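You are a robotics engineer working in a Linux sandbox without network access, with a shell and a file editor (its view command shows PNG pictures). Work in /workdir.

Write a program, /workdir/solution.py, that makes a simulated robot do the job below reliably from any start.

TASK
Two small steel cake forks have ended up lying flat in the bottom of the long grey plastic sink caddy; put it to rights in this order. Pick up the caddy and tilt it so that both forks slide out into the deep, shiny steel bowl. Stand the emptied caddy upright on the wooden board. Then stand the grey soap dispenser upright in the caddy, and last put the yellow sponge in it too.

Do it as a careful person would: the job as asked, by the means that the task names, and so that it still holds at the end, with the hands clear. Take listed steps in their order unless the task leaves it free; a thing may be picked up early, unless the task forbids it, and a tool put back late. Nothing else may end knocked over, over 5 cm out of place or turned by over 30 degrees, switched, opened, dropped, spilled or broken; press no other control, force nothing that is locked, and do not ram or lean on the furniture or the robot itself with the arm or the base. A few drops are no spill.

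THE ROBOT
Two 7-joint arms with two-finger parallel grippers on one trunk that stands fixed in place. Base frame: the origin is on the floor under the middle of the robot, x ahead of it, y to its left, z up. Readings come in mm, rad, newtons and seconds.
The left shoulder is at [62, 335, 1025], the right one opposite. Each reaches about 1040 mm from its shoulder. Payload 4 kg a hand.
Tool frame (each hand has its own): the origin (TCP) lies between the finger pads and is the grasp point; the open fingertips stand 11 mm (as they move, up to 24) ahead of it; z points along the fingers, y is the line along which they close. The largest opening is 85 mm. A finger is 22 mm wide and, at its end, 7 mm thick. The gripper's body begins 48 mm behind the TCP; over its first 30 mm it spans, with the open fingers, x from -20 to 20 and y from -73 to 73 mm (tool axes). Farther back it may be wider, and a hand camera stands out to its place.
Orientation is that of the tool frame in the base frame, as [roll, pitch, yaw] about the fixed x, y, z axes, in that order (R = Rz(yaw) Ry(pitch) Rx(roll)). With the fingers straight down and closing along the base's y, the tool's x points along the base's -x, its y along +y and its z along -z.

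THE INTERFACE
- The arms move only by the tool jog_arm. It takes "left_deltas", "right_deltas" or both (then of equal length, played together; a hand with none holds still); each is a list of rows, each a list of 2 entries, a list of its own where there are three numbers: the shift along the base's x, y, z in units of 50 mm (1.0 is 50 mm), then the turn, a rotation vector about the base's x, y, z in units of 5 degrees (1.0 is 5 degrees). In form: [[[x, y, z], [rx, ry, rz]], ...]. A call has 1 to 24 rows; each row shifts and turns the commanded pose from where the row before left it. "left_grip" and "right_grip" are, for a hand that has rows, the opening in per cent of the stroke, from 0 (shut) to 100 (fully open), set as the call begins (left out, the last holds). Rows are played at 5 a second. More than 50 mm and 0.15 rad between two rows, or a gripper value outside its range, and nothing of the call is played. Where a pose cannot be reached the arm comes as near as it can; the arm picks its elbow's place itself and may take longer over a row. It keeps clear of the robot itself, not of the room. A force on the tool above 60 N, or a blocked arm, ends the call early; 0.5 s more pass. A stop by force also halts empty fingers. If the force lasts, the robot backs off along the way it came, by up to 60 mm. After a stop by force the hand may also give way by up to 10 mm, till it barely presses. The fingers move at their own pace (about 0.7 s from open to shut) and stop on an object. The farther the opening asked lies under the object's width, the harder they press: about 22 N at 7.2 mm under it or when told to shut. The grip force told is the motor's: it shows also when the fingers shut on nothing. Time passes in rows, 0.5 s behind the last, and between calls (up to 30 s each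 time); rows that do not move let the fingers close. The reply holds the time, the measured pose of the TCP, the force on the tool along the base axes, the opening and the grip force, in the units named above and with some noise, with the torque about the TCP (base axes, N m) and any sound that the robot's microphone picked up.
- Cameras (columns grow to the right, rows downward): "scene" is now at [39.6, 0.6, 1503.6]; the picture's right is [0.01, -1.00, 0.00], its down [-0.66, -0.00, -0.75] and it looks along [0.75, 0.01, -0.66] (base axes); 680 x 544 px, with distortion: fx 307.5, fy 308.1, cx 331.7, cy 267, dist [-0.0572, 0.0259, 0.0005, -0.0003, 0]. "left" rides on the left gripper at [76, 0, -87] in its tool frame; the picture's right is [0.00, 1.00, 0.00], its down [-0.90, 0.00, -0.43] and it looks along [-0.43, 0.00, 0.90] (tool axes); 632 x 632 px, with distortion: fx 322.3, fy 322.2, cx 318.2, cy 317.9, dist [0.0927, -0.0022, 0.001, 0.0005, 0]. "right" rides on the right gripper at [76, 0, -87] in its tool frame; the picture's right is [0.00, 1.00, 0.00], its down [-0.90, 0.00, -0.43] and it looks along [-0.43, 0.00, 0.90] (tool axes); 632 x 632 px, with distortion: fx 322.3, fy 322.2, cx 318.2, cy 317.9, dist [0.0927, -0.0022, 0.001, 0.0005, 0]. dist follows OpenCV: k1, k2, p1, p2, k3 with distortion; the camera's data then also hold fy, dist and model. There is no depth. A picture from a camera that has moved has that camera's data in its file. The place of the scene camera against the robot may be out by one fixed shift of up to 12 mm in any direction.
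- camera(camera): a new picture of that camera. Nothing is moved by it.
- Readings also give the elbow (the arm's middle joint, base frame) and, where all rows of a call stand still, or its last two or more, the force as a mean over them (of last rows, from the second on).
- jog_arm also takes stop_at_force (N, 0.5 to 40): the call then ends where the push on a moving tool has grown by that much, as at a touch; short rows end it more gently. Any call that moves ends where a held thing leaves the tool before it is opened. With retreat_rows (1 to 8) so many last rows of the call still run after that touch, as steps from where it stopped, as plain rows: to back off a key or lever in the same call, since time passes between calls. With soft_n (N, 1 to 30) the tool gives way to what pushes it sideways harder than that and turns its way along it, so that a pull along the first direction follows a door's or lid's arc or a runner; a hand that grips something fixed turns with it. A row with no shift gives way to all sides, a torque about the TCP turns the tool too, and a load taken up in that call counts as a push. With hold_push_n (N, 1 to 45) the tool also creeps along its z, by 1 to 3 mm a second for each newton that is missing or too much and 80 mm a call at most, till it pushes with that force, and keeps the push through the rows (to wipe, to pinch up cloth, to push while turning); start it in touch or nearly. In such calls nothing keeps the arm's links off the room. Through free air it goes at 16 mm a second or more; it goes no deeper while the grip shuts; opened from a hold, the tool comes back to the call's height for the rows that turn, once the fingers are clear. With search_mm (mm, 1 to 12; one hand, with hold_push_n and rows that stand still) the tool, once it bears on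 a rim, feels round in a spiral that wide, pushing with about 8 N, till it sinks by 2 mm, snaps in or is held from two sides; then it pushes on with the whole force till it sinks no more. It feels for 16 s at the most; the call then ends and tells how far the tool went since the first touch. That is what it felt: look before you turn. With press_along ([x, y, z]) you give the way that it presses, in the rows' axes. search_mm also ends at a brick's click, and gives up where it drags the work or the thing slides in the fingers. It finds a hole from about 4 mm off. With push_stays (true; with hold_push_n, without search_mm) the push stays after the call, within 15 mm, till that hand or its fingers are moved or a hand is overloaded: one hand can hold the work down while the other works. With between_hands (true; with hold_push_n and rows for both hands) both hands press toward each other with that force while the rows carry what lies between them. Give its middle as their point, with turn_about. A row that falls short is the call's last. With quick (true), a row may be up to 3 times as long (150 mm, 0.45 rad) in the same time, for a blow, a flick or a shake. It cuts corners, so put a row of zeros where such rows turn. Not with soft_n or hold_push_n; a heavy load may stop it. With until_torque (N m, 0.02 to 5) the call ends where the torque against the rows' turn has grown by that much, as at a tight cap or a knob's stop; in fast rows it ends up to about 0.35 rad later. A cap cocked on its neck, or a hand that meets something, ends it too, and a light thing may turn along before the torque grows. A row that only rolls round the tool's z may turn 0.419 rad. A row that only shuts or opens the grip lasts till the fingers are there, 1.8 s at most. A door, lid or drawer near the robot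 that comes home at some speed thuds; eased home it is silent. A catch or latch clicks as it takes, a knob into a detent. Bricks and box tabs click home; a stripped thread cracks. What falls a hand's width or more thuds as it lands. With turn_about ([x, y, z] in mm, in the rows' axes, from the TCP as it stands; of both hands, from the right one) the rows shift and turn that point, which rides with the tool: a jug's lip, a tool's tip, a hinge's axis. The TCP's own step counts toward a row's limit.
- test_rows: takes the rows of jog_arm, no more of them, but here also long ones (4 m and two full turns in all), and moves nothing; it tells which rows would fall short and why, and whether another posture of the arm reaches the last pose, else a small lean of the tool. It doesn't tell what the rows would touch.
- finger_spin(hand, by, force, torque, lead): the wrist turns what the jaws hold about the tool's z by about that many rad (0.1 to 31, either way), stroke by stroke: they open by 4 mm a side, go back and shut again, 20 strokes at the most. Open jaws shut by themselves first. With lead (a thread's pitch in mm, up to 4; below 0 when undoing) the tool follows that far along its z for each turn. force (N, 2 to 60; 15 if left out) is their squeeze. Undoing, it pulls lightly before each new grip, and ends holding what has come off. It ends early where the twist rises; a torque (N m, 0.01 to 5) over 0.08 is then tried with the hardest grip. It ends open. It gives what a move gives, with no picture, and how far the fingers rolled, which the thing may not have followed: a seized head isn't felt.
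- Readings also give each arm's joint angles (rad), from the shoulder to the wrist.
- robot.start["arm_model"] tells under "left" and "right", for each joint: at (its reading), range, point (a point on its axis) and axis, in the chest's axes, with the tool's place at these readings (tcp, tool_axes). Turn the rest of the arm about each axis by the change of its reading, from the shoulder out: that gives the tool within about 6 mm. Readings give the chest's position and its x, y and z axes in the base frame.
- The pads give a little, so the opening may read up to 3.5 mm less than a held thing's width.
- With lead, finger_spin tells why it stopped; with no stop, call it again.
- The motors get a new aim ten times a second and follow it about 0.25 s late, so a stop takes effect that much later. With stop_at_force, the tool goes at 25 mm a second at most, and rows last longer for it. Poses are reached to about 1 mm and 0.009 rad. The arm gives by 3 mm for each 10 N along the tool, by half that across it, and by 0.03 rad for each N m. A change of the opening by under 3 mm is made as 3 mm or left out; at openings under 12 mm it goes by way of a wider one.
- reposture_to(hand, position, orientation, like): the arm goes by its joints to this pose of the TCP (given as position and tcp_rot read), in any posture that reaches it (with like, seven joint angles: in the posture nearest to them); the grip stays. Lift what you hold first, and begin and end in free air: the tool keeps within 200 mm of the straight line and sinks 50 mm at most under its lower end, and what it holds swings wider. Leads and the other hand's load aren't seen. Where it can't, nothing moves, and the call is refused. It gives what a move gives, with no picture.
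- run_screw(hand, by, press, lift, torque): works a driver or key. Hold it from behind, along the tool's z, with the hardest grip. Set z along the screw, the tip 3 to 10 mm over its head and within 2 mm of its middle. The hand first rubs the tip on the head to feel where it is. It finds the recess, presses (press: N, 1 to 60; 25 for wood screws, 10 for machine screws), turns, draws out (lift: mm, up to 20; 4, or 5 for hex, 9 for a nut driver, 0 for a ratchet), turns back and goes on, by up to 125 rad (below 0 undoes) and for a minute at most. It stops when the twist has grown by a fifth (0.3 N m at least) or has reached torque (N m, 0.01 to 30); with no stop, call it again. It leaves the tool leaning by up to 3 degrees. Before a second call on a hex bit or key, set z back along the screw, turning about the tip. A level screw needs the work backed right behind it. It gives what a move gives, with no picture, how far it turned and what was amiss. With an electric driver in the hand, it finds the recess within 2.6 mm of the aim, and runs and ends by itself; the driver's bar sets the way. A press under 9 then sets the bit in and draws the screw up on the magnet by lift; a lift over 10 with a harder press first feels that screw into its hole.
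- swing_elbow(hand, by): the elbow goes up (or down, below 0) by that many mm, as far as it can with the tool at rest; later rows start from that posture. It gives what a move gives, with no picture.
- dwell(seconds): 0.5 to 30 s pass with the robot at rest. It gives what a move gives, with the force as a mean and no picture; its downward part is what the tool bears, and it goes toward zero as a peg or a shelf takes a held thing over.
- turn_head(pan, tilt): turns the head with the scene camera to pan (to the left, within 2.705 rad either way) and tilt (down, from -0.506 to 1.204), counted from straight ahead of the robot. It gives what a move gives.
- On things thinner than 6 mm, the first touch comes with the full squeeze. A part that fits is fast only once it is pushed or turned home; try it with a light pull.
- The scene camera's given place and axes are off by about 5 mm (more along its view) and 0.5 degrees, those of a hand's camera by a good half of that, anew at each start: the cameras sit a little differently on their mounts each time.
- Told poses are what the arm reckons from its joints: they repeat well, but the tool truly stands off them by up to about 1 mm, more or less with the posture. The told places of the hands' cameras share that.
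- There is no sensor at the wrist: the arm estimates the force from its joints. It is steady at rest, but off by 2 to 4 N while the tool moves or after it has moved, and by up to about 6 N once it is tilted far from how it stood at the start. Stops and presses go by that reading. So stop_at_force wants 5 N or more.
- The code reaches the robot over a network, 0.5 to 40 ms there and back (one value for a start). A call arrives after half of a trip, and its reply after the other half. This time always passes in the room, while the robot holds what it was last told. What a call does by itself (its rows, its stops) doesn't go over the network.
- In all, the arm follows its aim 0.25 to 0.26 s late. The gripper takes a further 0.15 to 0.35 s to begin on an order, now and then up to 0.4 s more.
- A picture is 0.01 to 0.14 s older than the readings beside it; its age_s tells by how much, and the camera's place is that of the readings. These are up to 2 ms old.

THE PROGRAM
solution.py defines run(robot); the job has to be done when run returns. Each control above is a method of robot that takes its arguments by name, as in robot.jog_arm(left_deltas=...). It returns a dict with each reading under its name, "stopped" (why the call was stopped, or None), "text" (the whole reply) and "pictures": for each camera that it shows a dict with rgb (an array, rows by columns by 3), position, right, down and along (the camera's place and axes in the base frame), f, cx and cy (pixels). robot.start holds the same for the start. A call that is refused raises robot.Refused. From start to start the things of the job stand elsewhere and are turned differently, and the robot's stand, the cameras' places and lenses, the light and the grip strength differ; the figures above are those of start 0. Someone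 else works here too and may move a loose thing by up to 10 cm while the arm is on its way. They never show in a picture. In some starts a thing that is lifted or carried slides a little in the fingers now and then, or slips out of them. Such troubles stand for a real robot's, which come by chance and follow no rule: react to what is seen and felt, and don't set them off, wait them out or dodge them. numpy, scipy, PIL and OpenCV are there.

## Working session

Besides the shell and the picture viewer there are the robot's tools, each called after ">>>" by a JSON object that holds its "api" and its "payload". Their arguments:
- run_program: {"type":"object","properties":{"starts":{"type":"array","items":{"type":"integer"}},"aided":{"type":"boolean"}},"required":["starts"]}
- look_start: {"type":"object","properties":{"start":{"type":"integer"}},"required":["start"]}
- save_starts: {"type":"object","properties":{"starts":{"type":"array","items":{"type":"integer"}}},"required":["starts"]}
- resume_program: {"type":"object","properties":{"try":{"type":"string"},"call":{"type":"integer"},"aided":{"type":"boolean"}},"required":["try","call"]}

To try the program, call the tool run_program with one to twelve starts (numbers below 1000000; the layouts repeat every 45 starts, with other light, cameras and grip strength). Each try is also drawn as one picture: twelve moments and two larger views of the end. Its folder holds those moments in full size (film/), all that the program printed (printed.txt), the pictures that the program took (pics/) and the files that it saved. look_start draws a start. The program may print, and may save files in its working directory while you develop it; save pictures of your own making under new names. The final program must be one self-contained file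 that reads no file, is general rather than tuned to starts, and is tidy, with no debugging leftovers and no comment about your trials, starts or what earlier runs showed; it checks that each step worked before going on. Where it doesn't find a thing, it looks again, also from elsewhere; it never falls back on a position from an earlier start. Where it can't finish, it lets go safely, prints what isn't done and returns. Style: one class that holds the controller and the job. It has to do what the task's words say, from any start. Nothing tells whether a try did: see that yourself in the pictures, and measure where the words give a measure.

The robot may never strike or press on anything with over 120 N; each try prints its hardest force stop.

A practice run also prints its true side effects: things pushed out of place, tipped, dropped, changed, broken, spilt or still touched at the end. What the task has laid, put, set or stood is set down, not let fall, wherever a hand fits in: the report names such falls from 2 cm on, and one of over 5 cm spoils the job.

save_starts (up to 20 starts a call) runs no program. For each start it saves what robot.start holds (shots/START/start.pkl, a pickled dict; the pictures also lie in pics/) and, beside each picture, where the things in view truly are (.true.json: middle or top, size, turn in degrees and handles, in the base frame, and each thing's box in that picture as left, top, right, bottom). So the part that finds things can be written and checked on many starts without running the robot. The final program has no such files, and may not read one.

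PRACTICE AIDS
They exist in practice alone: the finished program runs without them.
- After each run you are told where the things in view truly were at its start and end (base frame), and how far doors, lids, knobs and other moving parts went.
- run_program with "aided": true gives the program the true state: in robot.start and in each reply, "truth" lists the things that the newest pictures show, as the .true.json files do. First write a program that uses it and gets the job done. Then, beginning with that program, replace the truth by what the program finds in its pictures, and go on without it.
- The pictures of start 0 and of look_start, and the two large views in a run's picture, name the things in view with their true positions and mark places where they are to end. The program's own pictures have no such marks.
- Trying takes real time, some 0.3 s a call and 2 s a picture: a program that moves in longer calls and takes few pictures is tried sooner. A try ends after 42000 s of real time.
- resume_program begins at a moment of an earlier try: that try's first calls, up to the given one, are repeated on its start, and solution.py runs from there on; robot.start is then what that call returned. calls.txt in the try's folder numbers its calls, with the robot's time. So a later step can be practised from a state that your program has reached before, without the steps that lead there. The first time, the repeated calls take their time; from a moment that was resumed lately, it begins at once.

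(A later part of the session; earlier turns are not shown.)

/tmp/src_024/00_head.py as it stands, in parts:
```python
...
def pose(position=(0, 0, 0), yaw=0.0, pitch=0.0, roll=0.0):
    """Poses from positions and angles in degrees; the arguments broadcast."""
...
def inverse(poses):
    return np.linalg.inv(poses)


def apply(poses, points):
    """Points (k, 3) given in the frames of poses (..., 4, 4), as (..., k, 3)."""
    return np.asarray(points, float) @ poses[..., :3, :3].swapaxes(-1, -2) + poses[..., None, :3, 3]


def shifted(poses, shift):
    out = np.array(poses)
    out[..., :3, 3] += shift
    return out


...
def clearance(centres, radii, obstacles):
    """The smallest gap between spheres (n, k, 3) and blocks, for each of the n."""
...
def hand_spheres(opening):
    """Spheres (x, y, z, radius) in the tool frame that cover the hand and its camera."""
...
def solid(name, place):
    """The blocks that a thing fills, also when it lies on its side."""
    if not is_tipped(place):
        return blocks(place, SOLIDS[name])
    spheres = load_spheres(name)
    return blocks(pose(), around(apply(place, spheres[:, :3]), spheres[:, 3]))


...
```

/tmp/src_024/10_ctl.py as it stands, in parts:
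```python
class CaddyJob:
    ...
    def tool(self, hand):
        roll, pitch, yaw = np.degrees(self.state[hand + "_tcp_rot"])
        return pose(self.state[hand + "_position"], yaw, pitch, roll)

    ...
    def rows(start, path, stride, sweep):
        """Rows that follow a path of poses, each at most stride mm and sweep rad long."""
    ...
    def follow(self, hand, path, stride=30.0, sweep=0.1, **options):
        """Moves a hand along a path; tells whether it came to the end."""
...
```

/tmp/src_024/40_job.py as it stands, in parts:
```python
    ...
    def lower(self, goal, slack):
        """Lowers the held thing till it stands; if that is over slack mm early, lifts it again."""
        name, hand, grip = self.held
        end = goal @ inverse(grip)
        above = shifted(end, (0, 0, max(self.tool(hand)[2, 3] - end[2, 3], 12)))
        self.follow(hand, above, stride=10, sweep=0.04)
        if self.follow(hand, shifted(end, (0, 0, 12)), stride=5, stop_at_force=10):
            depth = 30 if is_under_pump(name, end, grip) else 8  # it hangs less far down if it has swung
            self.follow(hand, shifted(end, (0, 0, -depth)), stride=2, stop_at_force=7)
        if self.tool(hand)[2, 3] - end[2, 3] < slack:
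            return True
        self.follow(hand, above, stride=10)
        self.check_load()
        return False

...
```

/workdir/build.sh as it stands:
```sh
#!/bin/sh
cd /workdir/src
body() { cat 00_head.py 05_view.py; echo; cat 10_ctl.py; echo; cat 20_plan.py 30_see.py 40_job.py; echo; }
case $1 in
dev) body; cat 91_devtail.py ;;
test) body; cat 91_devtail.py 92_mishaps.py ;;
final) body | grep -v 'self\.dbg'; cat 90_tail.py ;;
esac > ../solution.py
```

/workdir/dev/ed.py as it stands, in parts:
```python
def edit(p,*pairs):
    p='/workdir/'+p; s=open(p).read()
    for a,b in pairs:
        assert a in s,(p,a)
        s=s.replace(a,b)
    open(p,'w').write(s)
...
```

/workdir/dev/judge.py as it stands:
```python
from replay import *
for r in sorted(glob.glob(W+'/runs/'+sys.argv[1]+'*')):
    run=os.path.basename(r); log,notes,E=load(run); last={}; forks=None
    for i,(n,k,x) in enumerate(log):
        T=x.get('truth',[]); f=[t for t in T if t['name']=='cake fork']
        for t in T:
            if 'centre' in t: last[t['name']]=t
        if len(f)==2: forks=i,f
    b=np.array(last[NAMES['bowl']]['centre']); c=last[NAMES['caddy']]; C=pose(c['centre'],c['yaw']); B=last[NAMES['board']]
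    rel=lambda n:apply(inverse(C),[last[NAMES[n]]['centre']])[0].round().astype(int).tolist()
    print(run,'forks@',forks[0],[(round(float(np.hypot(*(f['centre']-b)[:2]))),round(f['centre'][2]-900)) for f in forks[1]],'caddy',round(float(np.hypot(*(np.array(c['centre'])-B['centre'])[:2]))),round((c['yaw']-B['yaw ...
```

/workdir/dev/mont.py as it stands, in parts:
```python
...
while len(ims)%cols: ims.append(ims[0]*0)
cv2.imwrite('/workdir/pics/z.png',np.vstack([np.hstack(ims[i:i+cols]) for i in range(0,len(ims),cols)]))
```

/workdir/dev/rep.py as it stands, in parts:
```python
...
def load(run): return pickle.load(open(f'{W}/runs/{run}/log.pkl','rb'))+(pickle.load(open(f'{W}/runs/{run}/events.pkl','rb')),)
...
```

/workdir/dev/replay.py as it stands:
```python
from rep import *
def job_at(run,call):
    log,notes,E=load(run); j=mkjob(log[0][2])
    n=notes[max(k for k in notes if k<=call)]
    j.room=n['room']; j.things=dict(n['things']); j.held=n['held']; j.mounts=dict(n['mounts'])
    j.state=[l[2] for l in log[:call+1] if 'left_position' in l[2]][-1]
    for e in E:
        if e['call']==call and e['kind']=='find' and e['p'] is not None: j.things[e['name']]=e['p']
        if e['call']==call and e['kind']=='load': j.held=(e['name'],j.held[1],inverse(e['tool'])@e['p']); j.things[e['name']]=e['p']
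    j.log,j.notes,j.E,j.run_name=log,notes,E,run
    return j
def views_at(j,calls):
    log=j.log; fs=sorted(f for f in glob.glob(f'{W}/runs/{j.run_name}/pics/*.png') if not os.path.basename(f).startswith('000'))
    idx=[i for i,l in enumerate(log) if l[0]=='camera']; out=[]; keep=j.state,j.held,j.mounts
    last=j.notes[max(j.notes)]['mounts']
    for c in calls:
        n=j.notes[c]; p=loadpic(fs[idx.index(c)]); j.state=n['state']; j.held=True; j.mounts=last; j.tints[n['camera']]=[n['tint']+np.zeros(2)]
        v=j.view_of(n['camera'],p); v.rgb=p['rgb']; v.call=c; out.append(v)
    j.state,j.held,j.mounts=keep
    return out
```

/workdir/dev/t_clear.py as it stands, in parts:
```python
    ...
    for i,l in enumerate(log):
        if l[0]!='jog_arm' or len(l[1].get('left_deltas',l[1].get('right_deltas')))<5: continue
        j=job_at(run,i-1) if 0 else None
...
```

>>> {"api": "run_program", "payload": {"starts": [138,143,144,145,146,147], "aided": true}}

```text
start 138: the program ran to its end; ended at 255 s after 150 calls; force stops 0; side effects: none; picture: runs/024_start138/film.png
truly, at the start (base frame, mm): sink caddy middle [485.0, -639.0, 927.0], turned 109.0 degrees; small steel mixing bowl middle [453.0, -415.0, 956.0], turned -175.0 degrees; cake fork middle [472.0, -644.0, 907.0], turned 109.0 degrees; cake fork middle [498.0, -634.0, 907.0], turned 109.0 degrees; sandwich board middle [168.0, -570.0, 906.0], turned -3.0 degrees; washing-up liquid dispenser middle [863.0, -289.0, 962.0], turned -98.0 degrees; sink caddy top [485.0, -639.0, 906.0], turned 109.0 degrees; dish sponge middle [350.0, -720.0, 915.0]; hob spark button middle [455.0, 375.0, 964.0], slid to -0.0 (shut 0.0, open 3.0); front left hob knob middle [535.0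, 375.0, 970.0], turned to 0.0 degrees (shut 0.0, open 160.0); blue dish cloth middle [474.0, 217.0, 916.0], its own corners [[387.0, 247.0, 901.0], [435.0, 147.0, 902.0], [554.0, 129.0, 901.0], [514.0, 329.0, 924.0]], 51% lying open; steel soup pot lid middle [555.0, 555.0, 1089.0], turned -90.0 degrees; back left hob knob middle [620.0, 375.0, 970.0], turned to 0.0 degrees (shut 0.0, open 160.0); steel soup pot middle [555.0, 555.0, 1027.0], turned -90.0 degrees; front right hob knob middle [705.0, 375.0, 970.0], turned to 0.0 degrees (shut 0.0, open 160.0); hob drawer middle [576.0, 379.0, 764.0], slid to 0.0 (shut 0.0, open 379.0)
truly, at the end (base frame, mm): sink caddy middle [173.0, -569.0, 939.0], turned -3.0 degrees; small steel mixing bowl middle [453.0, -415.0, 956.0], turned -175.0 degrees; cake fork middle [436.0, -414.0, 953.0], turned 21.0 degrees; cake fork middle [464.0, -440.0, 956.0], turned 145.0 degrees; sandwich board middle [168.0, -570.0, 906.0], turned -3.0 degrees; washing-up liquid dispenser middle [124.0, -565.0, 980.0], turned 102.0 degrees; sink caddy top [173.0, -569.0, 918.0], turned -3.0 degrees; dish sponge middle [224.0, -566.0, 933.0]; hob spark button middle [455.0, 375.0, 964.0], slid to -0.0 (shut 0.0, open 3.0); soap pump middle [139.0, -562.0, 1072.0], slid to -0.0 (shut 0.0, open 14.0); steel soup pot lid middle [555.0, 555.0, 1089.0], turned -90.0 degrees; front left hob knob middle [535.0, 375.0, 970.0], turned to 0.0 degrees (shut 0.0, open 160.0); steel soup pot middle [555.0, 555.0, 1027.0], turned -90.0 degrees; back left hob knob middle [620.0, 375.0, 970.0], turned to 0.0 degrees (shut 0.0, open 160.0); blue dish cloth middle [474.0, 217.0, 916.0], its own corners [[387.0, 247.0, 901.0], [435.0, 147.0, 902.0], [554.0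, 129.0, 901.0], [514.0, 329.0, 924.0]], 51% lying open; front right hob knob middle [705.0, 375.0, 970.0], turned to 0.0 degrees (shut 0.0, open 160.0)
truly, parts that move: hob spark button slides from 0 (shut) to 3 (open) mm: -0 at the start, -0 to -0 on the way, -0 at the end; front left hob knob turns from 0 (shut) to 160 (open) degrees: 0 at the start, 0 to 0 on the way, 0 at the end; back left hob knob turns from 0 (shut) to 160 (open) degrees: 0 at the start, 0 to 0 on the way, 0 at the end; front right hob knob turns from 0 (shut) to 160 (open) degrees: 0 at the start, 0 to 0 on the way, 0 at the end; hob drawer slides from 0 (shut) to 379 (open) mm: 0 at the start, 0 to 0 on the way, 0 at the end; glass wall cupboard door turns from 0 (shut) to 92 (open) degrees: 0 at the start, 0 to 0 on the way, 0 at the end; tap spout turns from -35 (shut) to 50 (open) degrees: 0 at the start, 0 to 0 on the way, 0 at the end; soap pump slides from 0 (shut) to 14 (open) mm: -0 at the start, -0 to -0 on the way, -0 at the end

start 143: the program ran to its end; ended at 291 s after 160 calls; force stops 0; side effects: none; picture: runs/024_start143/film.png
truly, at the start (base frame, mm): sink caddy middle [887.0, -65.0, 927.0], turned 5.0 degrees; small steel mixing bowl middle [681.0, 117.0, 956.0], turned 40.0 degrees; cake fork middle [885.0, -51.0, 907.0], turned 5.0 degrees; cake fork middle [888.0, -79.0, 907.0], turned 5.0 degrees; sandwich board middle [647.0, -233.0, 906.0], turned 66.0 degrees; washing-up liquid dispenser middle [841.0, 416.0, 963.0], turned -124.0 degrees; sink caddy top [887.0, -65.0, 906.0], turned 5.0 degrees; dish sponge middle [827.0, -191.0, 915.0]
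truly, at the end (base frame, mm): sink caddy middle [648.0, -238.0, 939.0], turned -84.0 degrees; small steel mixing bowl middle [681.0, 118.0, 956.0], turned 40.0 degrees; cake fork middle [650.0, 81.0, 966.0], turned -125.0 degrees; cake fork middle [641.0, 87.0, 967.0], turned -166.0 degrees; sandwich board middle [647.0, -233.0, 906.0], turned 66.0 degrees; washing-up liquid dispenser middle [642.0, -180.0, 980.0], turned 178.0 degrees; dish sponge middle [651.0, -266.0, 933.0]; blue dish cloth middle [252.0, 559.0, 916.0], its own corners [[170.0, 519.0, 901.0], [274.0, 482.0, 902.0], [372.0, 554.0, 901.0], [201.0, 667.0, 924.0]], 51% lying open; water glass middle [580.0, -453.0, 963.0], turned -20.0 degrees; black patterned coffee cup middle [377.0, -641.0, 931.0], turned -26.0 degrees; soap pump middle [643.0, -165.0, 1072.0], slid to -0.0 (shut 0.0, open 14.0); tap spout middle [675.0, 533.0, 1117.0], turned to 0.0 degrees (shut -35.0, open 50.0); glass water jug middle [572.0, -580.0, 1008.0], turned -155.0 degrees; black patterned coffee saucer middle [370.0, -638.0, 908.0], turned -45.0 degrees
truly, parts that move: tap spout turns from -35 (shut) to 50 (open) degrees: 0 at the start, 0 to 0 on the way, 0 at the end; soap pump slides from 0 (shut) to 14 (open) mm: -0 at the start, -0 to -0 on the way, -0 at the end; kitchen tap lever turns from 0 (shut) to 48 (open) degrees: -0 at the start, -0 to -0 on the way, -0 at the end; corner drawer slides from 0 (shut) to 379 (open) mm: 0 at the start, 0 to 0 on the way, 0 at the end

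start 144: the program ran to its end; ended at 283 s after 159 calls; force stops 0; side effects: none; picture: runs/024_start144/film.png
truly, at the start (base frame, mm): sink caddy middle [874.0, 3.0, 927.0], turned 146.0 degrees; small steel mixing bowl middle [635.0, 126.0, 956.0], turned 132.0 degrees; cake fork middle [866.0, -9.0, 907.0], turned 146.0 degrees; cake fork middle [882.0, 15.0, 907.0], turned 146.0 degrees; sandwich board middle [622.0, -198.0, 906.0], turned 67.0 degrees; washing-up liquid dispenser middle [875.0, 434.0, 963.0], turned 23.0 degrees; sink caddy top [874.0, 3.0, 906.0], turned 146.0 degrees; dish sponge middle [827.0, -191.0, 915.0]
truly, at the end (base frame, mm): sink caddy middle [620.0, -194.0, 939.0], turned 96.0 degrees; small steel mixing bowl middle [635.0, 126.0, 956.0], turned 132.0 degrees; cake fork middle [600.0, 153.0, 966.0], turned -40.0 degrees; cake fork middle [652.0, 110.0, 954.0], turned 172.0 degrees; sandwich board middle [622.0, -198.0, 906.0], turned 67.0 degrees; washing-up liquid dispenser middle [627.0, -249.0, 980.0], turned -5.0 degrees; sink caddy top [620.0, -194.0, 918.0], turned 96.0 degrees; dish sponge middle [614.0, -158.0, 933.0]; soap pump middle [626.0, -264.0, 1072.0], slid to -0.0 (shut 0.0, open 14.0); blue dish cloth middle [252.0, 559.0, 916.0], its own corners [[170.0, 519.0, 901.0], [274.0, 482.0, 902.0], [372.0, 554.0, 901.0], [201.0, 667.0, 924.0]], 51% lying open; water glass middle [580.0, -453.0, 963.0], turned -20.0 degrees; black patterned coffee cup middle [377.0, -641.0, 931.0], turned -26.0 degrees; tap spout middle [675.0, 533.0, 1117.0], turned to 0.0 degrees (shut -35.0, open 50.0); glass water jug middle [572.0, -580.0, 1008.0], turned -155.0 degrees; black patterned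 coffee saucer middle [370.0, -638.0, 908.0], turned -45.0 degrees
truly, parts that move: tap spout turns from -35 (shut) to 50 (open) degrees: 0 at the start, 0 to 0 on the way, 0 at the end; kitchen tap lever turns from 0 (shut) to 48 (open) degrees: -0 at the start, -0 to -0 on the way, -0 at the end; soap pump slides from 0 (shut) to 14 (open) mm: -0 at the start, -0 to -0 on the way, -0 at the end; corner drawer slides from 0 (shut) to 379 (open) mm: 0 at the start, 0 to 0 on the way, 0 at the end

start 145: the program ran to its end; ended at 297 s after 163 calls; force stops 0; side effects: none; picture: runs/024_start145/film.png
truly, at the start (base frame, mm): sink caddy middle [899.0, -22.0, 927.0], turned 144.0 degrees; small steel mixing bowl middle [691.0, 117.0, 956.0], turned 95.0 degrees; cake fork middle [891.0, -34.0, 907.0], turned 144.0 degrees; cake fork middle [908.0, -11.0, 907.0], turned 144.0 degrees; sandwich board middle [563.0, -247.0, 906.0], turned -47.0 degrees; washing-up liquid dispenser middle [829.0, 437.0, 963.0], turned -158.0 degrees; sink caddy top [899.0, -22.0, 906.0], turned 144.0 degrees; dish sponge middle [827.0, -191.0, 915.0]
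truly, at the end (base frame, mm): sink caddy middle [566.0, -252.0, 939.0], turned 133.0 degrees; small steel mixing bowl middle [691.0, 117.0, 956.0], turned 95.0 degrees; cake fork middle [689.0, 98.0, 953.0], turned 102.0 degrees; cake fork middle [716.0, 98.0, 958.0], turned -176.0 degrees; sandwich board middle [563.0, -247.0, 906.0], turned -47.0 degrees; washing-up liquid dispenser middle [528.0, -211.0, 980.0], turned 134.0 degrees; sink caddy top [566.0, -252.0, 918.0], turned 133.0 degrees; dish sponge middle [590.0, -279.0, 933.0]; soap pump middle [539.0, -201.0, 1072.0], slid to -0.0 (shut 0.0, open 14.0); blue dish cloth middle [252.0, 560.0, 916.0], its own corners [[170.0, 519.0, 901.0], [274.0, 482.0, 902.0], [371.0, 554.0, 901.0], [201.0, 667.0, 924.0]], 51% lying open; water glass middle [580.0, -452.0, 963.0], turned -20.0 degrees; black patterned coffee cup middle [378.0, -641.0, 931.0], turned -26.0 degrees; tap spout middle [674.0, 533.0, 1117.0], turned to 0.0 degrees (shut -35.0, open 50.0); glass water jug middle [573.0, -579.0, 1008.0], turned -155.0 degrees; black patterned coffee saucer middle [370.0, -638.0, 908.0], turned -45.0 degrees
truly, parts that move: tap spout turns from -35 (shut) to 50 (open) degrees: 0 at the start, 0 to 0 on the way, 0 at the end; kitchen tap lever turns from 0 (shut) to 48 (open) degrees: -0 at the start, -0 to -0 on the way, -0 at the end; soap pump slides from 0 (shut) to 14 (open) mm: -0 at the start, -0 to -0 on the way, -0 at the end; corner drawer slides from 0 (shut) to 379 (open) mm: 0 at the start, 0 to 0 on the way, 0 at the end; glass wall cupboard door turns from 0 (shut) to 92 (open) degrees: 0 at the start, 0 to 0 on the way, 0 at the end

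start 146: the program ran to its end; ended at 354 s after 204 calls; force stops 0; side effects: none; picture: runs/024_start146/film.png
truly, at the start (base frame, mm): sink caddy middle [747.0, -10.0, 927.0], turned 45.0 degrees; small steel mixing bowl middle [651.0, 95.0, 956.0], turned -51.0 degrees; cake fork middle [737.0, 0.0, 907.0], turned 45.0 degrees; cake fork middle [757.0, -20.0, 907.0], turned 45.0 degrees; sandwich board middle [599.0, -235.0, 906.0], turned 137.0 degrees; washing-up liquid dispenser middle [880.0, 441.0, 963.0], turned -104.0 degrees; sink caddy top [747.0, -10.0, 906.0], turned 45.0 degrees; dish sponge middle [827.0, -191.0, 915.0]
truly, at the end (base frame, mm): sink caddy middle [601.0, -237.0, 939.0], turned -44.0 degrees; small steel mixing bowl middle [652.0, 95.0, 956.0], turned -51.0 degrees; cake fork middle [646.0, 82.0, 953.0], turned -126.0 degrees; cake fork middle [616.0, 69.0, 970.0], turned -131.0 degrees; sandwich board middle [599.0, -235.0, 906.0], turned 137.0 degrees; washing-up liquid dispenser middle [558.0, -198.0, 980.0], turned -151.0 degrees; sink caddy top [601.0, -237.0, 918.0], turned -44.0 degrees; dish sponge middle [622.0, -257.0, 933.0]; soap pump middle [550.0, -185.0, 1072.0], slid to -0.0 (shut 0.0, open 14.0); blue dish cloth middle [252.0, 559.0, 916.0], its own corners [[170.0, 519.0, 901.0], [274.0, 482.0, 902.0], [372.0, 554.0, 901.0], [201.0, 667.0, 924.0]], 51% lying open; water glass middle [580.0, -453.0, 963.0], turned -20.0 degrees; black patterned coffee cup middle [377.0, -641.0, 931.0], turned -26.0 degrees; tap spout middle [675.0, 533.0, 1117.0], turned to 0.0 degrees (shut -35.0, open 50.0); glass water jug middle [572.0, -580.0, 1008.0], turned -155.0 degrees; black patterned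 coffee saucer middle [370.0, -638.0, 908.0], turned -45.0 degrees
truly, parts that move: tap spout turns from -35 (shut) to 50 (open) degrees: 0 at the start, 0 to 0 on the way, 0 at the end; kitchen tap lever turns from 0 (shut) to 48 (open) degrees: -0 at the start, -0 to -0 on the way, -0 at the end; soap pump slides from 0 (shut) to 14 (open) mm: -0 at the start, -0 to -0 on the way, -0 at the end; corner drawer slides from 0 (shut) to 379 (open) mm: 0 at the start, 0 to 0 on the way, 0 at the end
STOPPED 37 jog_arm stopped in row 5 (right hand): the held thing left the tool; the comma
Trying again: the caddy slipped out.

start 147: the program ran to its end; ended at 423 s after 232 calls; force stops 0; side effects: none; picture: runs/024_start147/film.png
truly, at the start (base frame, mm): sink caddy middle [738.0, -66.0, 927.0], turned 50.0 degrees; small steel mixing bowl middle [635.0, 103.0, 956.0], turned -36.0 degrees; cake fork middle [727.0, -57.0, 907.0], turned 50.0 degrees; cake fork middle [749.0, -76.0, 907.0], turned 50.0 degrees; sandwich board middle [547.0, -268.0, 906.0], turned -125.0 degrees; washing-up liquid dispenser middle [843.0, 310.0, 962.0], turned -180.0 degrees; sink caddy top [738.0, -66.0, 906.0], turned 50.0 degrees; dish sponge middle [827.0, -191.0, 915.0]
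truly, at the end (base frame, mm): sink caddy middle [531.0, -246.0, 939.0], turned -97.0 degrees; small steel mixing bowl middle [633.0, 104.0, 956.0], turned -40.0 degrees; cake fork middle [614.0, 110.0, 953.0], turned 134.0 degrees; cake fork middle [583.0, 94.0, 967.0], turned -145.0 degrees; sandwich board middle [547.0, -268.0, 906.0], turned -124.0 degrees; washing-up liquid dispenser middle [539.0, -192.0, 980.0], turned -159.0 degrees; sink caddy top [531.0, -246.0, 918.0], turned -97.0 degrees; dish sponge middle [527.0, -293.0, 933.0]; soap pump middle [534.0, -177.0, 1072.0], slid to -0.0 (shut 0.0, open 14.0); blue dish cloth middle [252.0, 559.0, 916.0], its own corners [[170.0, 519.0, 901.0], [274.0, 482.0, 902.0], [372.0, 554.0, 901.0], [201.0, 667.0, 924.0]], 51% lying open; water glass middle [580.0, -453.0, 963.0], turned -20.0 degrees; black patterned coffee cup middle [377.0, -641.0, 931.0], turned -26.0 degrees; tap spout middle [675.0, 533.0, 1117.0], turned to 0.0 degrees (shut -35.0, open 50.0); glass water jug middle [572.0, -580.0, 1008.0], turned -155.0 degrees; black patterned coffee saucer middle [370.0, -638.0, 908.0], turned -45.0 degrees
truly, parts that move: tap spout turns from -35 (shut) to 50 (open) degrees: 0 at the start, 0 to 0 on the way, 0 at the end; soap pump slides from 0 (shut) to 14 (open) mm: -0 at the start, -0 to -0 on the way, -0 at the end; kitchen tap lever turns from 0 (shut) to 48 (open) degrees: -0 at the start, -0 to -0 on the way, -0 at the end; corner drawer slides from 0 (shut) to 379 (open) mm: 0 at the start, 0 to 0 on the way, 0 at the end; plate wall cupboard door turns from 0 (shut) to 92 (open) degrees: 0 at the start, 0 to 0 on the way, 0 at the end
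STOPPED 99 jog_arm stopped in row 9 (left hand): the held thing left the tool; the comman
Trying again: the dispenser slipped out.
```

```bash
cd /workdir/dev; export OMP_NUM_THREADS=1; python3 judge.py 024; python3 rep.py 024_start147 load,options,lower | cut -c1-160; python3 - <<'E'
from replay import *
log,notes,E=load('024_start147'); last=None
for i,(n,k,x) in enumerate(log):
    for t in x.get('truth',[]):
        if t['name']=='sink caddy' and 'centre' in t:
            c=(*t['centre'],t['yaw'],t['tilt'])
            if c!=last: print(i,c)
            last=c
E
```

```text
024_start138 forks@ 150 [(17, 53), (27, 56)] caddy 5 0 0 disp [-49, 1, 41] 0 sponge [51, 6, -6]
024_start143 forks@ 160 [(48, 66), (51, 67)] caddy 5 30 0 disp [-58, 0, 41] 0 sponge [28, 0, -6]
024_start144 forks@ 159 [(44, 66), (23, 54)] caddy 4 29 0 disp [-55, -1, 41] 0 sponge [36, 2, -6]
024_start145 forks@ 163 [(19, 53), (31, 58)] caddy 6 0 0 disp [56, 0, 41] 0 sponge [-36, 1, -6]
024_start146 forks@ 204 [(14, 53), (44, 70)] caddy 3 -1 0 disp [-58, -2, 41] 0 sponge [29, 0, -6]
024_start147 forks@ 232 [(20, 53), (51, 67)] caddy 27 27 0 disp [-55, 1, 41] 0 sponge [47, 2, -6]
== 024_start147 cpu 78
  22 options caddy n=35 24 right [-59. -41.  43.] 15
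  35 load    caddy     v3 w=6 good=[509 521] seen=830 tilt=1/4 err=[-3 -3  0] before=[-3 -3  0] chg=0
  42 load    caddy     v3 w=6 good=[381 422] seen=653 tilt=76/76 err=[-2 -2  0] before=[-2 -2  0] chg=0
  48 load    caddy     v3 w=6 good=[423 458] seen=696 tilt=88/88 err=[-2 -2  0] before=[-2 -2  0] chg=0
  55 load    caddy     v3 w=6 good=[329 483 439] seen=772 tilt=119/117 err=[ 0 -1 -3] before=[-11  -2   0] chg=12
  63 load    caddy     v3 w=6 good=[156 254 263] seen=287 tilt=1/5 err=[-2 -1  1] before=[ 0 -1 -8] chg=9
  66 lower   gap=-0.6 True
  82 options sponge n=34 7 right [ 0.  0. 30.] 36
  82 options sponge n=27 8 right [ 0.  0. 30.] 36
  82 options dispenser n=51 4 left [ 0.  0. 72.] 60
  97 load    dispenser v3 w=54 good=[0] seen=0 tilt=0/0 err=[-1  0 -1] before=[-1  0 -1] chg=0
 124 options sponge n=34 7 right [ 0.  0. 30.] 36
 124 options sponge n=26 8 right [ 0.  0. 30.] 36
 124 options dispenser n=0 
 124 options dispenser* n=31 36 left [ 3.  4. 68.] 120
 138 load    dispenser v3 w=55 good=[0] seen=0 tilt=90/89 err=[-1  0  3] before=[-1  0  3] chg=0
 144 load    dispenser v3 w=55 good=[0] seen=0 tilt=90/86 err=[ 0 -1  2] before=[ 0 -1  2] chg=0
 147 lower   gap=-3.6 True
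 158 options sponge n=34 7 right [ 0.  0. 30.] 36
 158 options sponge n=26 8 right [ 0.  0. 30.] 36
 158 options dispenser n=107 5 left [ 4.  3. 70.] 90
 171 load    dispenser v3 w=55 good=[0] seen=0 tilt=90/89 err=[-2 -1  0] before=[-2 -1  0] chg=0
 177 load    dispenser v3 w=55 good=[0] seen=0 tilt=0/1 err=[-2  0 -1] before=[-2  0 -1] chg=0
 180 lower   gap=-2.1 True
 196 options sponge n=28 9 right [ 0.  0. 30.] 36
 210 load    sponge    v3 w=35 good=[34 34 41] seen=36 tilt=0/None err=[ 1  0 -3] before=[ 1  0 -3] chg=0
 216 load    sponge    v3 w=35 good=[44 40 40] seen=49 tilt=8/None err=[ 0  0 -3] before=[ 0  0 -3] chg=0
 219 lower   gap=-6.6 True
0 (738.0, -66.0, 927.0, 50.0, 0)
31 (741.0, -68.0, 929.0, 50.0, 3)
32 (741.0, -69.0, 960.0, 49.0, 4)
34 (741.0, -69.0, 959.0, 49.0, 4)
37 (703.0, -78.0, 1061.0, 49.0, 4)
38 (715.0, 85.0, 1125.0, -25.0, 60)
39 (688.0, 170.0, 1130.0, -82.0, 76)
40 (688.0, 170.0, 1129.0, -82.0, 76)
43 (682.0, 193.0, 1125.0, -122.0, 78)
44 (674.0, 178.0, 1124.0, -131.0, 88)
45 (674.0, 179.0, 1124.0, -129.0, 88)
46 (674.0, 179.0, 1124.0, -128.0, 88)
47 (674.0, 179.0, 1124.0, -129.0, 88)
48 (675.0, 179.0, 1124.0, -131.0, 88)
49 (666.0, 164.0, 1115.0, 62.0, 97)
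50 (659.0, 152.0, 1115.0, 63.0, 107)
51 (651.0, 138.0, 1113.0, 61.0, 117)
52 (651.0, 138.0, 1113.0, 60.0, 117)
56 (666.0, 164.0, 1111.0, 60.0, 117)
57 (666.0, 164.0, 1112.0, 60.0, 117)
58 (665.0, 164.0, 1152.0, 60.0, 117)
59 (553.0, -237.0, 1083.0, -110.0, 11)
60 (545.0, -269.0, 1070.0, -109.0, 5)
64 (544.0, -269.0, 1070.0, -110.0, 4)
65 (546.0, -269.0, 949.0, -109.0, 5)
66 (546.0, -269.0, 941.0, -109.0, 3)
67 (545.0, -269.0, 939.0, -110.0, 0)
182 (534.0, -240.0, 939.0, -98.0, 0)
220 (531.0, -246.0, 939.0, -97.0, 0)
```

```bash
cd /workdir/dev; export OMP_NUM_THREADS=1; python3 - <<'E'
from replay import *
log,notes,E=load('024_start147')
C=pose((545,-269,912),-110)
for i in range(177,184):
    n,k,x=log[i]
    if 'left_position' not in x: continue
    r=np.degrees(x['left_tcp_rot']); T=inverse(C)@pose(x['left_position'],r[2],r[1],r[0])
    d=[t for t in x.get('truth',[]) if t['name']==NAMES['dispenser']]
    print(i,n,T[:3,3].round(),'z',T[:3,2].round(2),'x',T[:3,0].round(2),x['left_force'],x['left_grip_width'],x['stopped'],[(apply(inverse(C),[t['centre']])[0].round(),t['tilt'],t['yaw']) for t in d])
    if i==181:
        sp=hand_spheres(74); c=apply(T,sp[:,:3]); 
        g=[clearance(c[None,k:k+1],sp[k:k+1,3],solid('caddy',pose()))[0] for k in range(len(sp))]
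        print([(sp[k].round().tolist(),round(g[k])) for k in np.argsort(g)[:4]])
E
ls ../runs/024_start147/film; python3 - <<'E'
import glob,os
print([os.path.basename(f) for f in sorted(glob.glob('/workdir/runs/024_start147/pics/*.png'))][-32:])
E
```

```text
178 jog_arm [-55.  -4. 207.] z [ 0.3   0.95 -0.  ] x [-0.  0.  1.] [0.2, -3.3, -0.9] 54.7 None [(array([-53.,   2., 202.]), 1, -174.0)]
179 jog_arm [-56.  -4.  86.] z [0.3  0.95 0.  ] x [ 0. -0.  1.] [1.4, -2.8, -1.3] 54.7 None [(array([-54.,   2.,  82.]), 1, -174.0)]
180 jog_arm [-55.  -3.  73.] z [0.3  0.95 0.01] x [-0.01 -0.    1.  ] [0.9, -1.9, 4.7] 54.7 None [(array([-53.,   3.,  69.]), 1, -174.0)]
181 jog_arm [-55.  -3.  73.] z [0.3  0.96 0.  ] x [-0.01 -0.    1.  ] [0.2, -2.2, 0.8] 74.9 None [(array([-53.,   3.,  68.]), 0, -174.0)]
[([0.0, -25.0, -68.0, 20.0], 4), ([-6.0, -44.0, -21.0, 7.0], 5), ([0.0, 50.0, -37.0, 15.0], 5), ([-6.0, 44.0, -21.0, 7.0], 6)]
182 jog_arm [ -85. -100.   68.] z [0.3  0.95 0.  ] x [-0.01 -0.    1.  ] [-1.1, -2.3, 0.9] 74.9 None [(array([-77., -31.,  68.]), 0, -159.0)]
183 jog_arm [ -85. -100.   68.] z [0.3  0.96 0.  ] x [-0.01 -0.    1.  ] [-1.1, -2.3, 0.9] 85.2 None [(array([-77., -31.,  68.]), 0, -159.0)]
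00_0s.png
01_24s.png
02_71s.png
03_91s.png
04_117s.png
05_145s.png
06_195s.png
07_241s.png
08_304s.png
09_360s.png
10_414s.png
11_423s.png
['163_right.png', '167_scene.png', '168_left.png', '169_right.png', '180_left.png', '182_scene.png', '183_left.png', '184_right.png', '190_left.png', '192_left.png', '196_scene.png', '197_left.png', '198_right.png', '202_scene.png', '203_left.png', '204_right.png', '219_right.png', '223_scene.png', '224_left.png', '225_right.png', '231_right.png', '233_right.png', '238_scene.png', '239_left.png', '240_right.png', '244_scene.png', '245_left.png', '246_right.png', '259_right.png', '261_scene.png', '262_left.png', '263_right.png']
```

```bash
cd /workdir/dev; export OMP_NUM_THREADS=1; python3 - <<'E'
from replay import *
log,notes,E=load('024_start147')
for i in range(179,184):
    n,k,x=log[i]; rows=np.array(k['left_deltas']); print(i,(rows[:,0].sum(0)*50).round(1),(rows[:,1].sum(0)*5).round(1),x['left_position'],x['left_tcp_rot'],x['left_joint angles'],x['text'][:200].replace('\n',' | '))
import cv2
d='/workdir/runs/024_start147/pics/'
ims=[cv2.resize(cv2.imread(d+f+'.png'),(500,500)) for f in ('203_left','204_right','219_right','225_right')]
cv2.imwrite('/workdir/pics/z.png',np.hstack(ims))
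E
```

```text
179 [   0.3    0.2 -119. ] [-0.1  0.1 -0.1] [559.9, -215.3, 998.4] [2.742, -1.571, -0.252] [1.023, 0.881, 0.105, 1.892, -0.328, -1.192, 0.038] time_s: 329.2 | left_position: [559.9, -215.3, 998.4] | left_tcp_rot: [2.742, -1.571, -0.252] | left_force: [1.4, -2.8, -1.3] | left_wrist_torque: [-0.28, 0.12, 0.36] | left_grip_width: 54.7 | left_grip_force: 29
180 [  0.2  -0.1 -18.8] [-0.1  0.1 -0. ] [560.7, -215.7, 985.4] [1.068, -1.56, 1.423] [1.019, 0.918, 0.101, 1.885, -0.326, -1.227, 0.021] time_s: 331.7 | left_position: [560.7, -215.7, 985.4] | left_tcp_rot: [1.068, -1.56, 1.423] | left_force: [0.9, -1.9, 4.7] | left_wrist_torque: [-0.3, 0.11, 0.24] | left_grip_width: 54.7 | left_grip_force: 29.5 | l
181 [0 0 0] [0 0 0] [560.8, -215.7, 985.3] [1.168, -1.562, 1.325] [1.019, 0.918, 0.101, 1.885, -0.326, -1.225, 0.023] time_s: 334.4 | left_position: [560.8, -215.7, 985.3] | left_tcp_rot: [1.168, -1.562, 1.325] | left_force: [0.2, -2.2, 0.8] | left_mean force: [0.22, -2.26, 0.81] | left_wrist_torque: [-0.32, 0.06, 0.31] | left_g
182 [-79.7  60.6  -0.4] [-0.1 -0.  -0.1] [480.6, -154.8, 980.4] [1.194, -1.56, 1.297] [1.086, 0.88, 0.066, 2.199, -0.393, -1.496, -0.031] time_s: 337.1 | left_position: [480.6, -154.8, 980.4] | left_tcp_rot: [1.194, -1.56, 1.297] | left_force: [-1.1, -2.3, 0.9] | left_wrist_torque: [-0.24, 0.0, 0.46] | left_grip_width: 74.9 | left_grip_force: 0.1 | l
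183 [0 0 0] [0 0 0] [480.6, -154.8, 980.3] [1.199, -1.56, 1.293] [1.086, 0.88, 0.066, 2.199, -0.393, -1.496, -0.031] time_s: 338.9 | left_position: [480.6, -154.8, 980.3] | left_tcp_rot: [1.199, -1.56, 1.293] | left_force: [-1.1, -2.3, 0.9] | left_mean force: [-1.14, -2.23, 0.89] | left_wrist_torque: [-0.24, 0.0, 0.45] | left_g
```

View /workdir/pics/z.png

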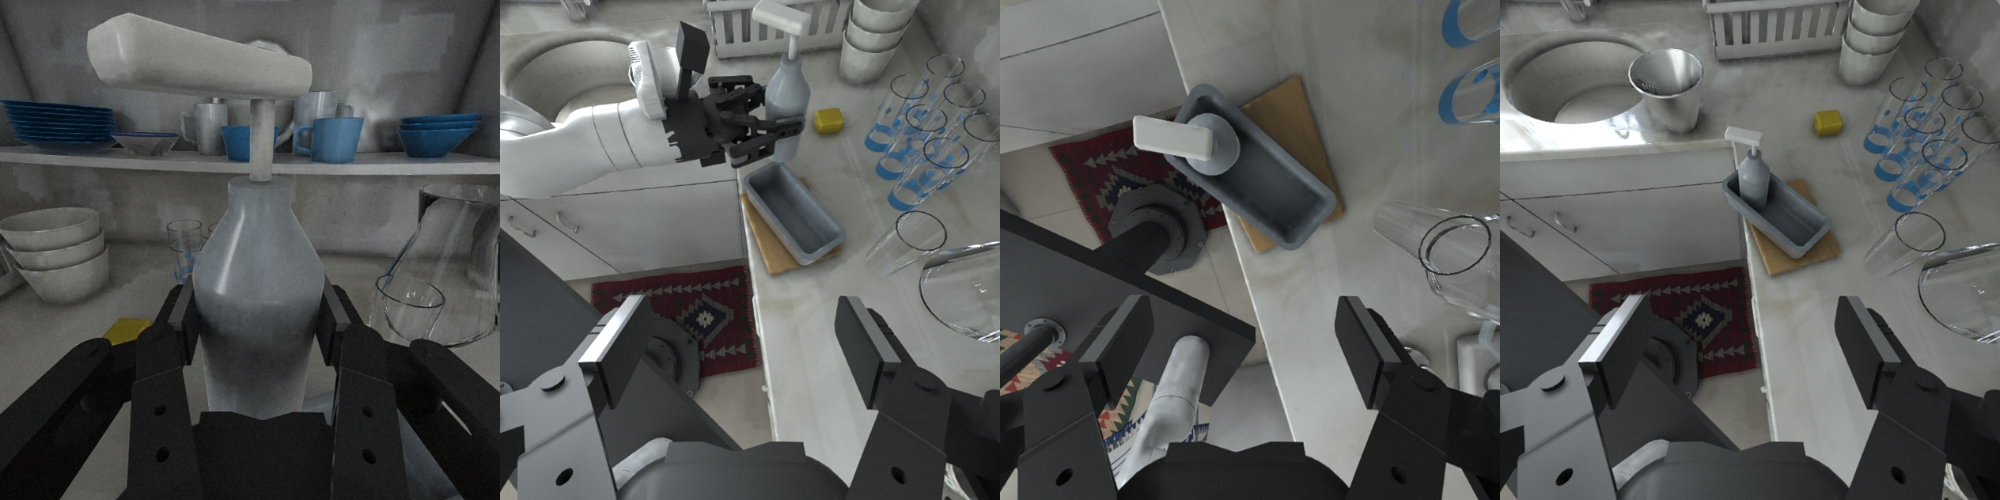

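```bash
cd /workdir/dev; export OMP_NUM_THREADS=1; python3 - <<'E'
from replay import *
log,notes,E=load('024_start147')
for i in (180,181,182):
    n,k,x=log[i]; print(i,{a:b for a,b in k.items() if 'delt' not in a},len(k['left_deltas']),x['stopped'],[l for l in x['text'].split('\n') if not l.startswith(('left_pos','left_tcp','right_','chest','head','truth','left_joint','left_elb'))][:12])
# all set-downs: commanded vs moved, and how the hand's height changed on backing off
for r in sorted(glob.glob(W+'/runs/02[24]*')):
    run=os.path.basename(r); log,notes,E=load(run); out=[]
    for e in E:
        if e['kind']!='lower': continue
        i=e['call']; h=[a for a in log[i][1] if 'deltas' in a][0][:-7]
        z=lambda i:log[i][2][h+'_position'][2]
        cmd=lambda i:np.array(log[i][1][h+'_deltas'])[:,0,2].sum()*50
        try:
            k=i+2
            out.append(f"{'S' if log[i][2]['stopped'] else '-'}{z(i)-z(i-1)-cmd(i):.1f}/F{log[i][2][h+'_force'][2]-log[i-1][2][h+'_force'][2]:.0f}/{z(k)-z(i)-cmd(k):.1f}")
        except Exception as ex: out.append('?')
    print(run,*out)
E
```

```text
180 {'stop_at_force': 7} 10 None ['time_s: 331.7', 'left_force: [0.9, -1.9, 4.7]', 'left_wrist_torque: [-0.3, 0.11, 0.24]', 'left_grip_width: 54.7', 'left_grip_force: 29.5', "left joints allow a turn about the tool's z of: [5.411, -5.236]"]
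181 {'left_grip': np.float64(87.05882352941177)} 4 None ['time_s: 334.4', 'left_force: [0.2, -2.2, 0.8]', 'left_mean force: [0.22, -2.26, 0.81]', 'left_wrist_torque: [-0.32, 0.06, 0.31]', 'left_grip_width: 74.9', 'left_grip_force: 0.0', "left joints allow a turn about the tool's z of: [5.411, -5.236]"]
182 {} 11 None ['time_s: 337.1', 'left_force: [-1.1, -2.3, 0.9]', 'left_wrist_torque: [-0.24, 0.0, 0.46]', 'left_grip_width: 74.9', 'left_grip_force: 0.1', "left joints allow a turn about the tool's z of: [2.967, -5.236]"]
022_start115 S8.1/F1/0.1 S8.4/F1/0.7 -0.9/F0/-0.5
022_start116 S7.5/F3/-1.1 -7.8/F6/-7.7 -3.1/F4/-2.2
022_start117 S13.9/F-0/-1.0 S7.6/F2/-0.3 -3.8/F5/-3.6
022_start118 S8.7/F1/-0.6 S8.3/F3/0.3 -2.9/F5/-2.9
022_start119 S7.4/F2/0.4 S8.3/F2/-0.4 -1.6/F3/-2.2
022_start120 S5.2/F-1/-0.2 S8.1/F-1/-0.0 S31.4/F2/0.4 -1.4/F4/-0.5
022_start121 S9.2/F4/-0.5 S7.6/F4/-0.2 S7.8/F2/-0.2 S8.7/F1/-0.3 S7.7/F-1/-0.6 S7.9/F4/-0.5 S8.1/F3/1.0 S37.0/F3/9.9 -1.4/F-0/-1.1
022_start122 S6.3/F0/0.2 S11.4/F2/0.1 -0.9/F4/-1.7
022_start123 S8.1/F1/-0.4 S7.8/F2/0.6 -1.5/F3/-1.5
022_start124 S7.9/F1/-0.1 S9.7/F1/0.1 S39.8/F2/7.1 -2.2/F4/-2.8
024_start138 S6.7/F3/-1.0 S6.4/F5/0.6 -1.6/F1/-0.7
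024_start143 S7.7/F1/-0.2 S9.9/F3/-0.1 S6.1/F3/-1.2
024_start144 -5.4/F4/-5.4 S8.0/F2/0.6 -2.5/F4/-1.7
024_start145 -3.3/F4/-2.3 S7.8/F2/-0.1 -2.3/F4/-1.9
024_start146 S8.5/F1/-0.1 S7.5/F2/0.3 -3.4/F4/-3.1
024_start147 S6.5/F2/-0.0 S4.4/F-2/-0.6 -5.8/F6/-4.6 -1.3/F4/-1.3
```

```bash
cd /workdir/dev; python3 - <<'E'
from ed import *
edit('src/40_job.py',('''            self.follow(hand, shifted(end, (0, 0, -depth)), stride=2, stop_at_force=7)
''','''            self.follow(hand, shifted(end, (0, 0, -depth)), stride=2, stop_at_force=7)
            overrun = self.tool(hand)[2, 3] - end[2, 3] + depth
            if not self.state["stopped"]:  # the arm's aim has run on and would pull the hand down later
                self.follow(hand, shifted(self.tool(hand), (0, 0, overrun)), stride=3)
'''))
E
cd /workdir; ./build.sh dev; python3 -c "import solution"; cp -r src /tmp/src_025
```

```text
(no output)
```

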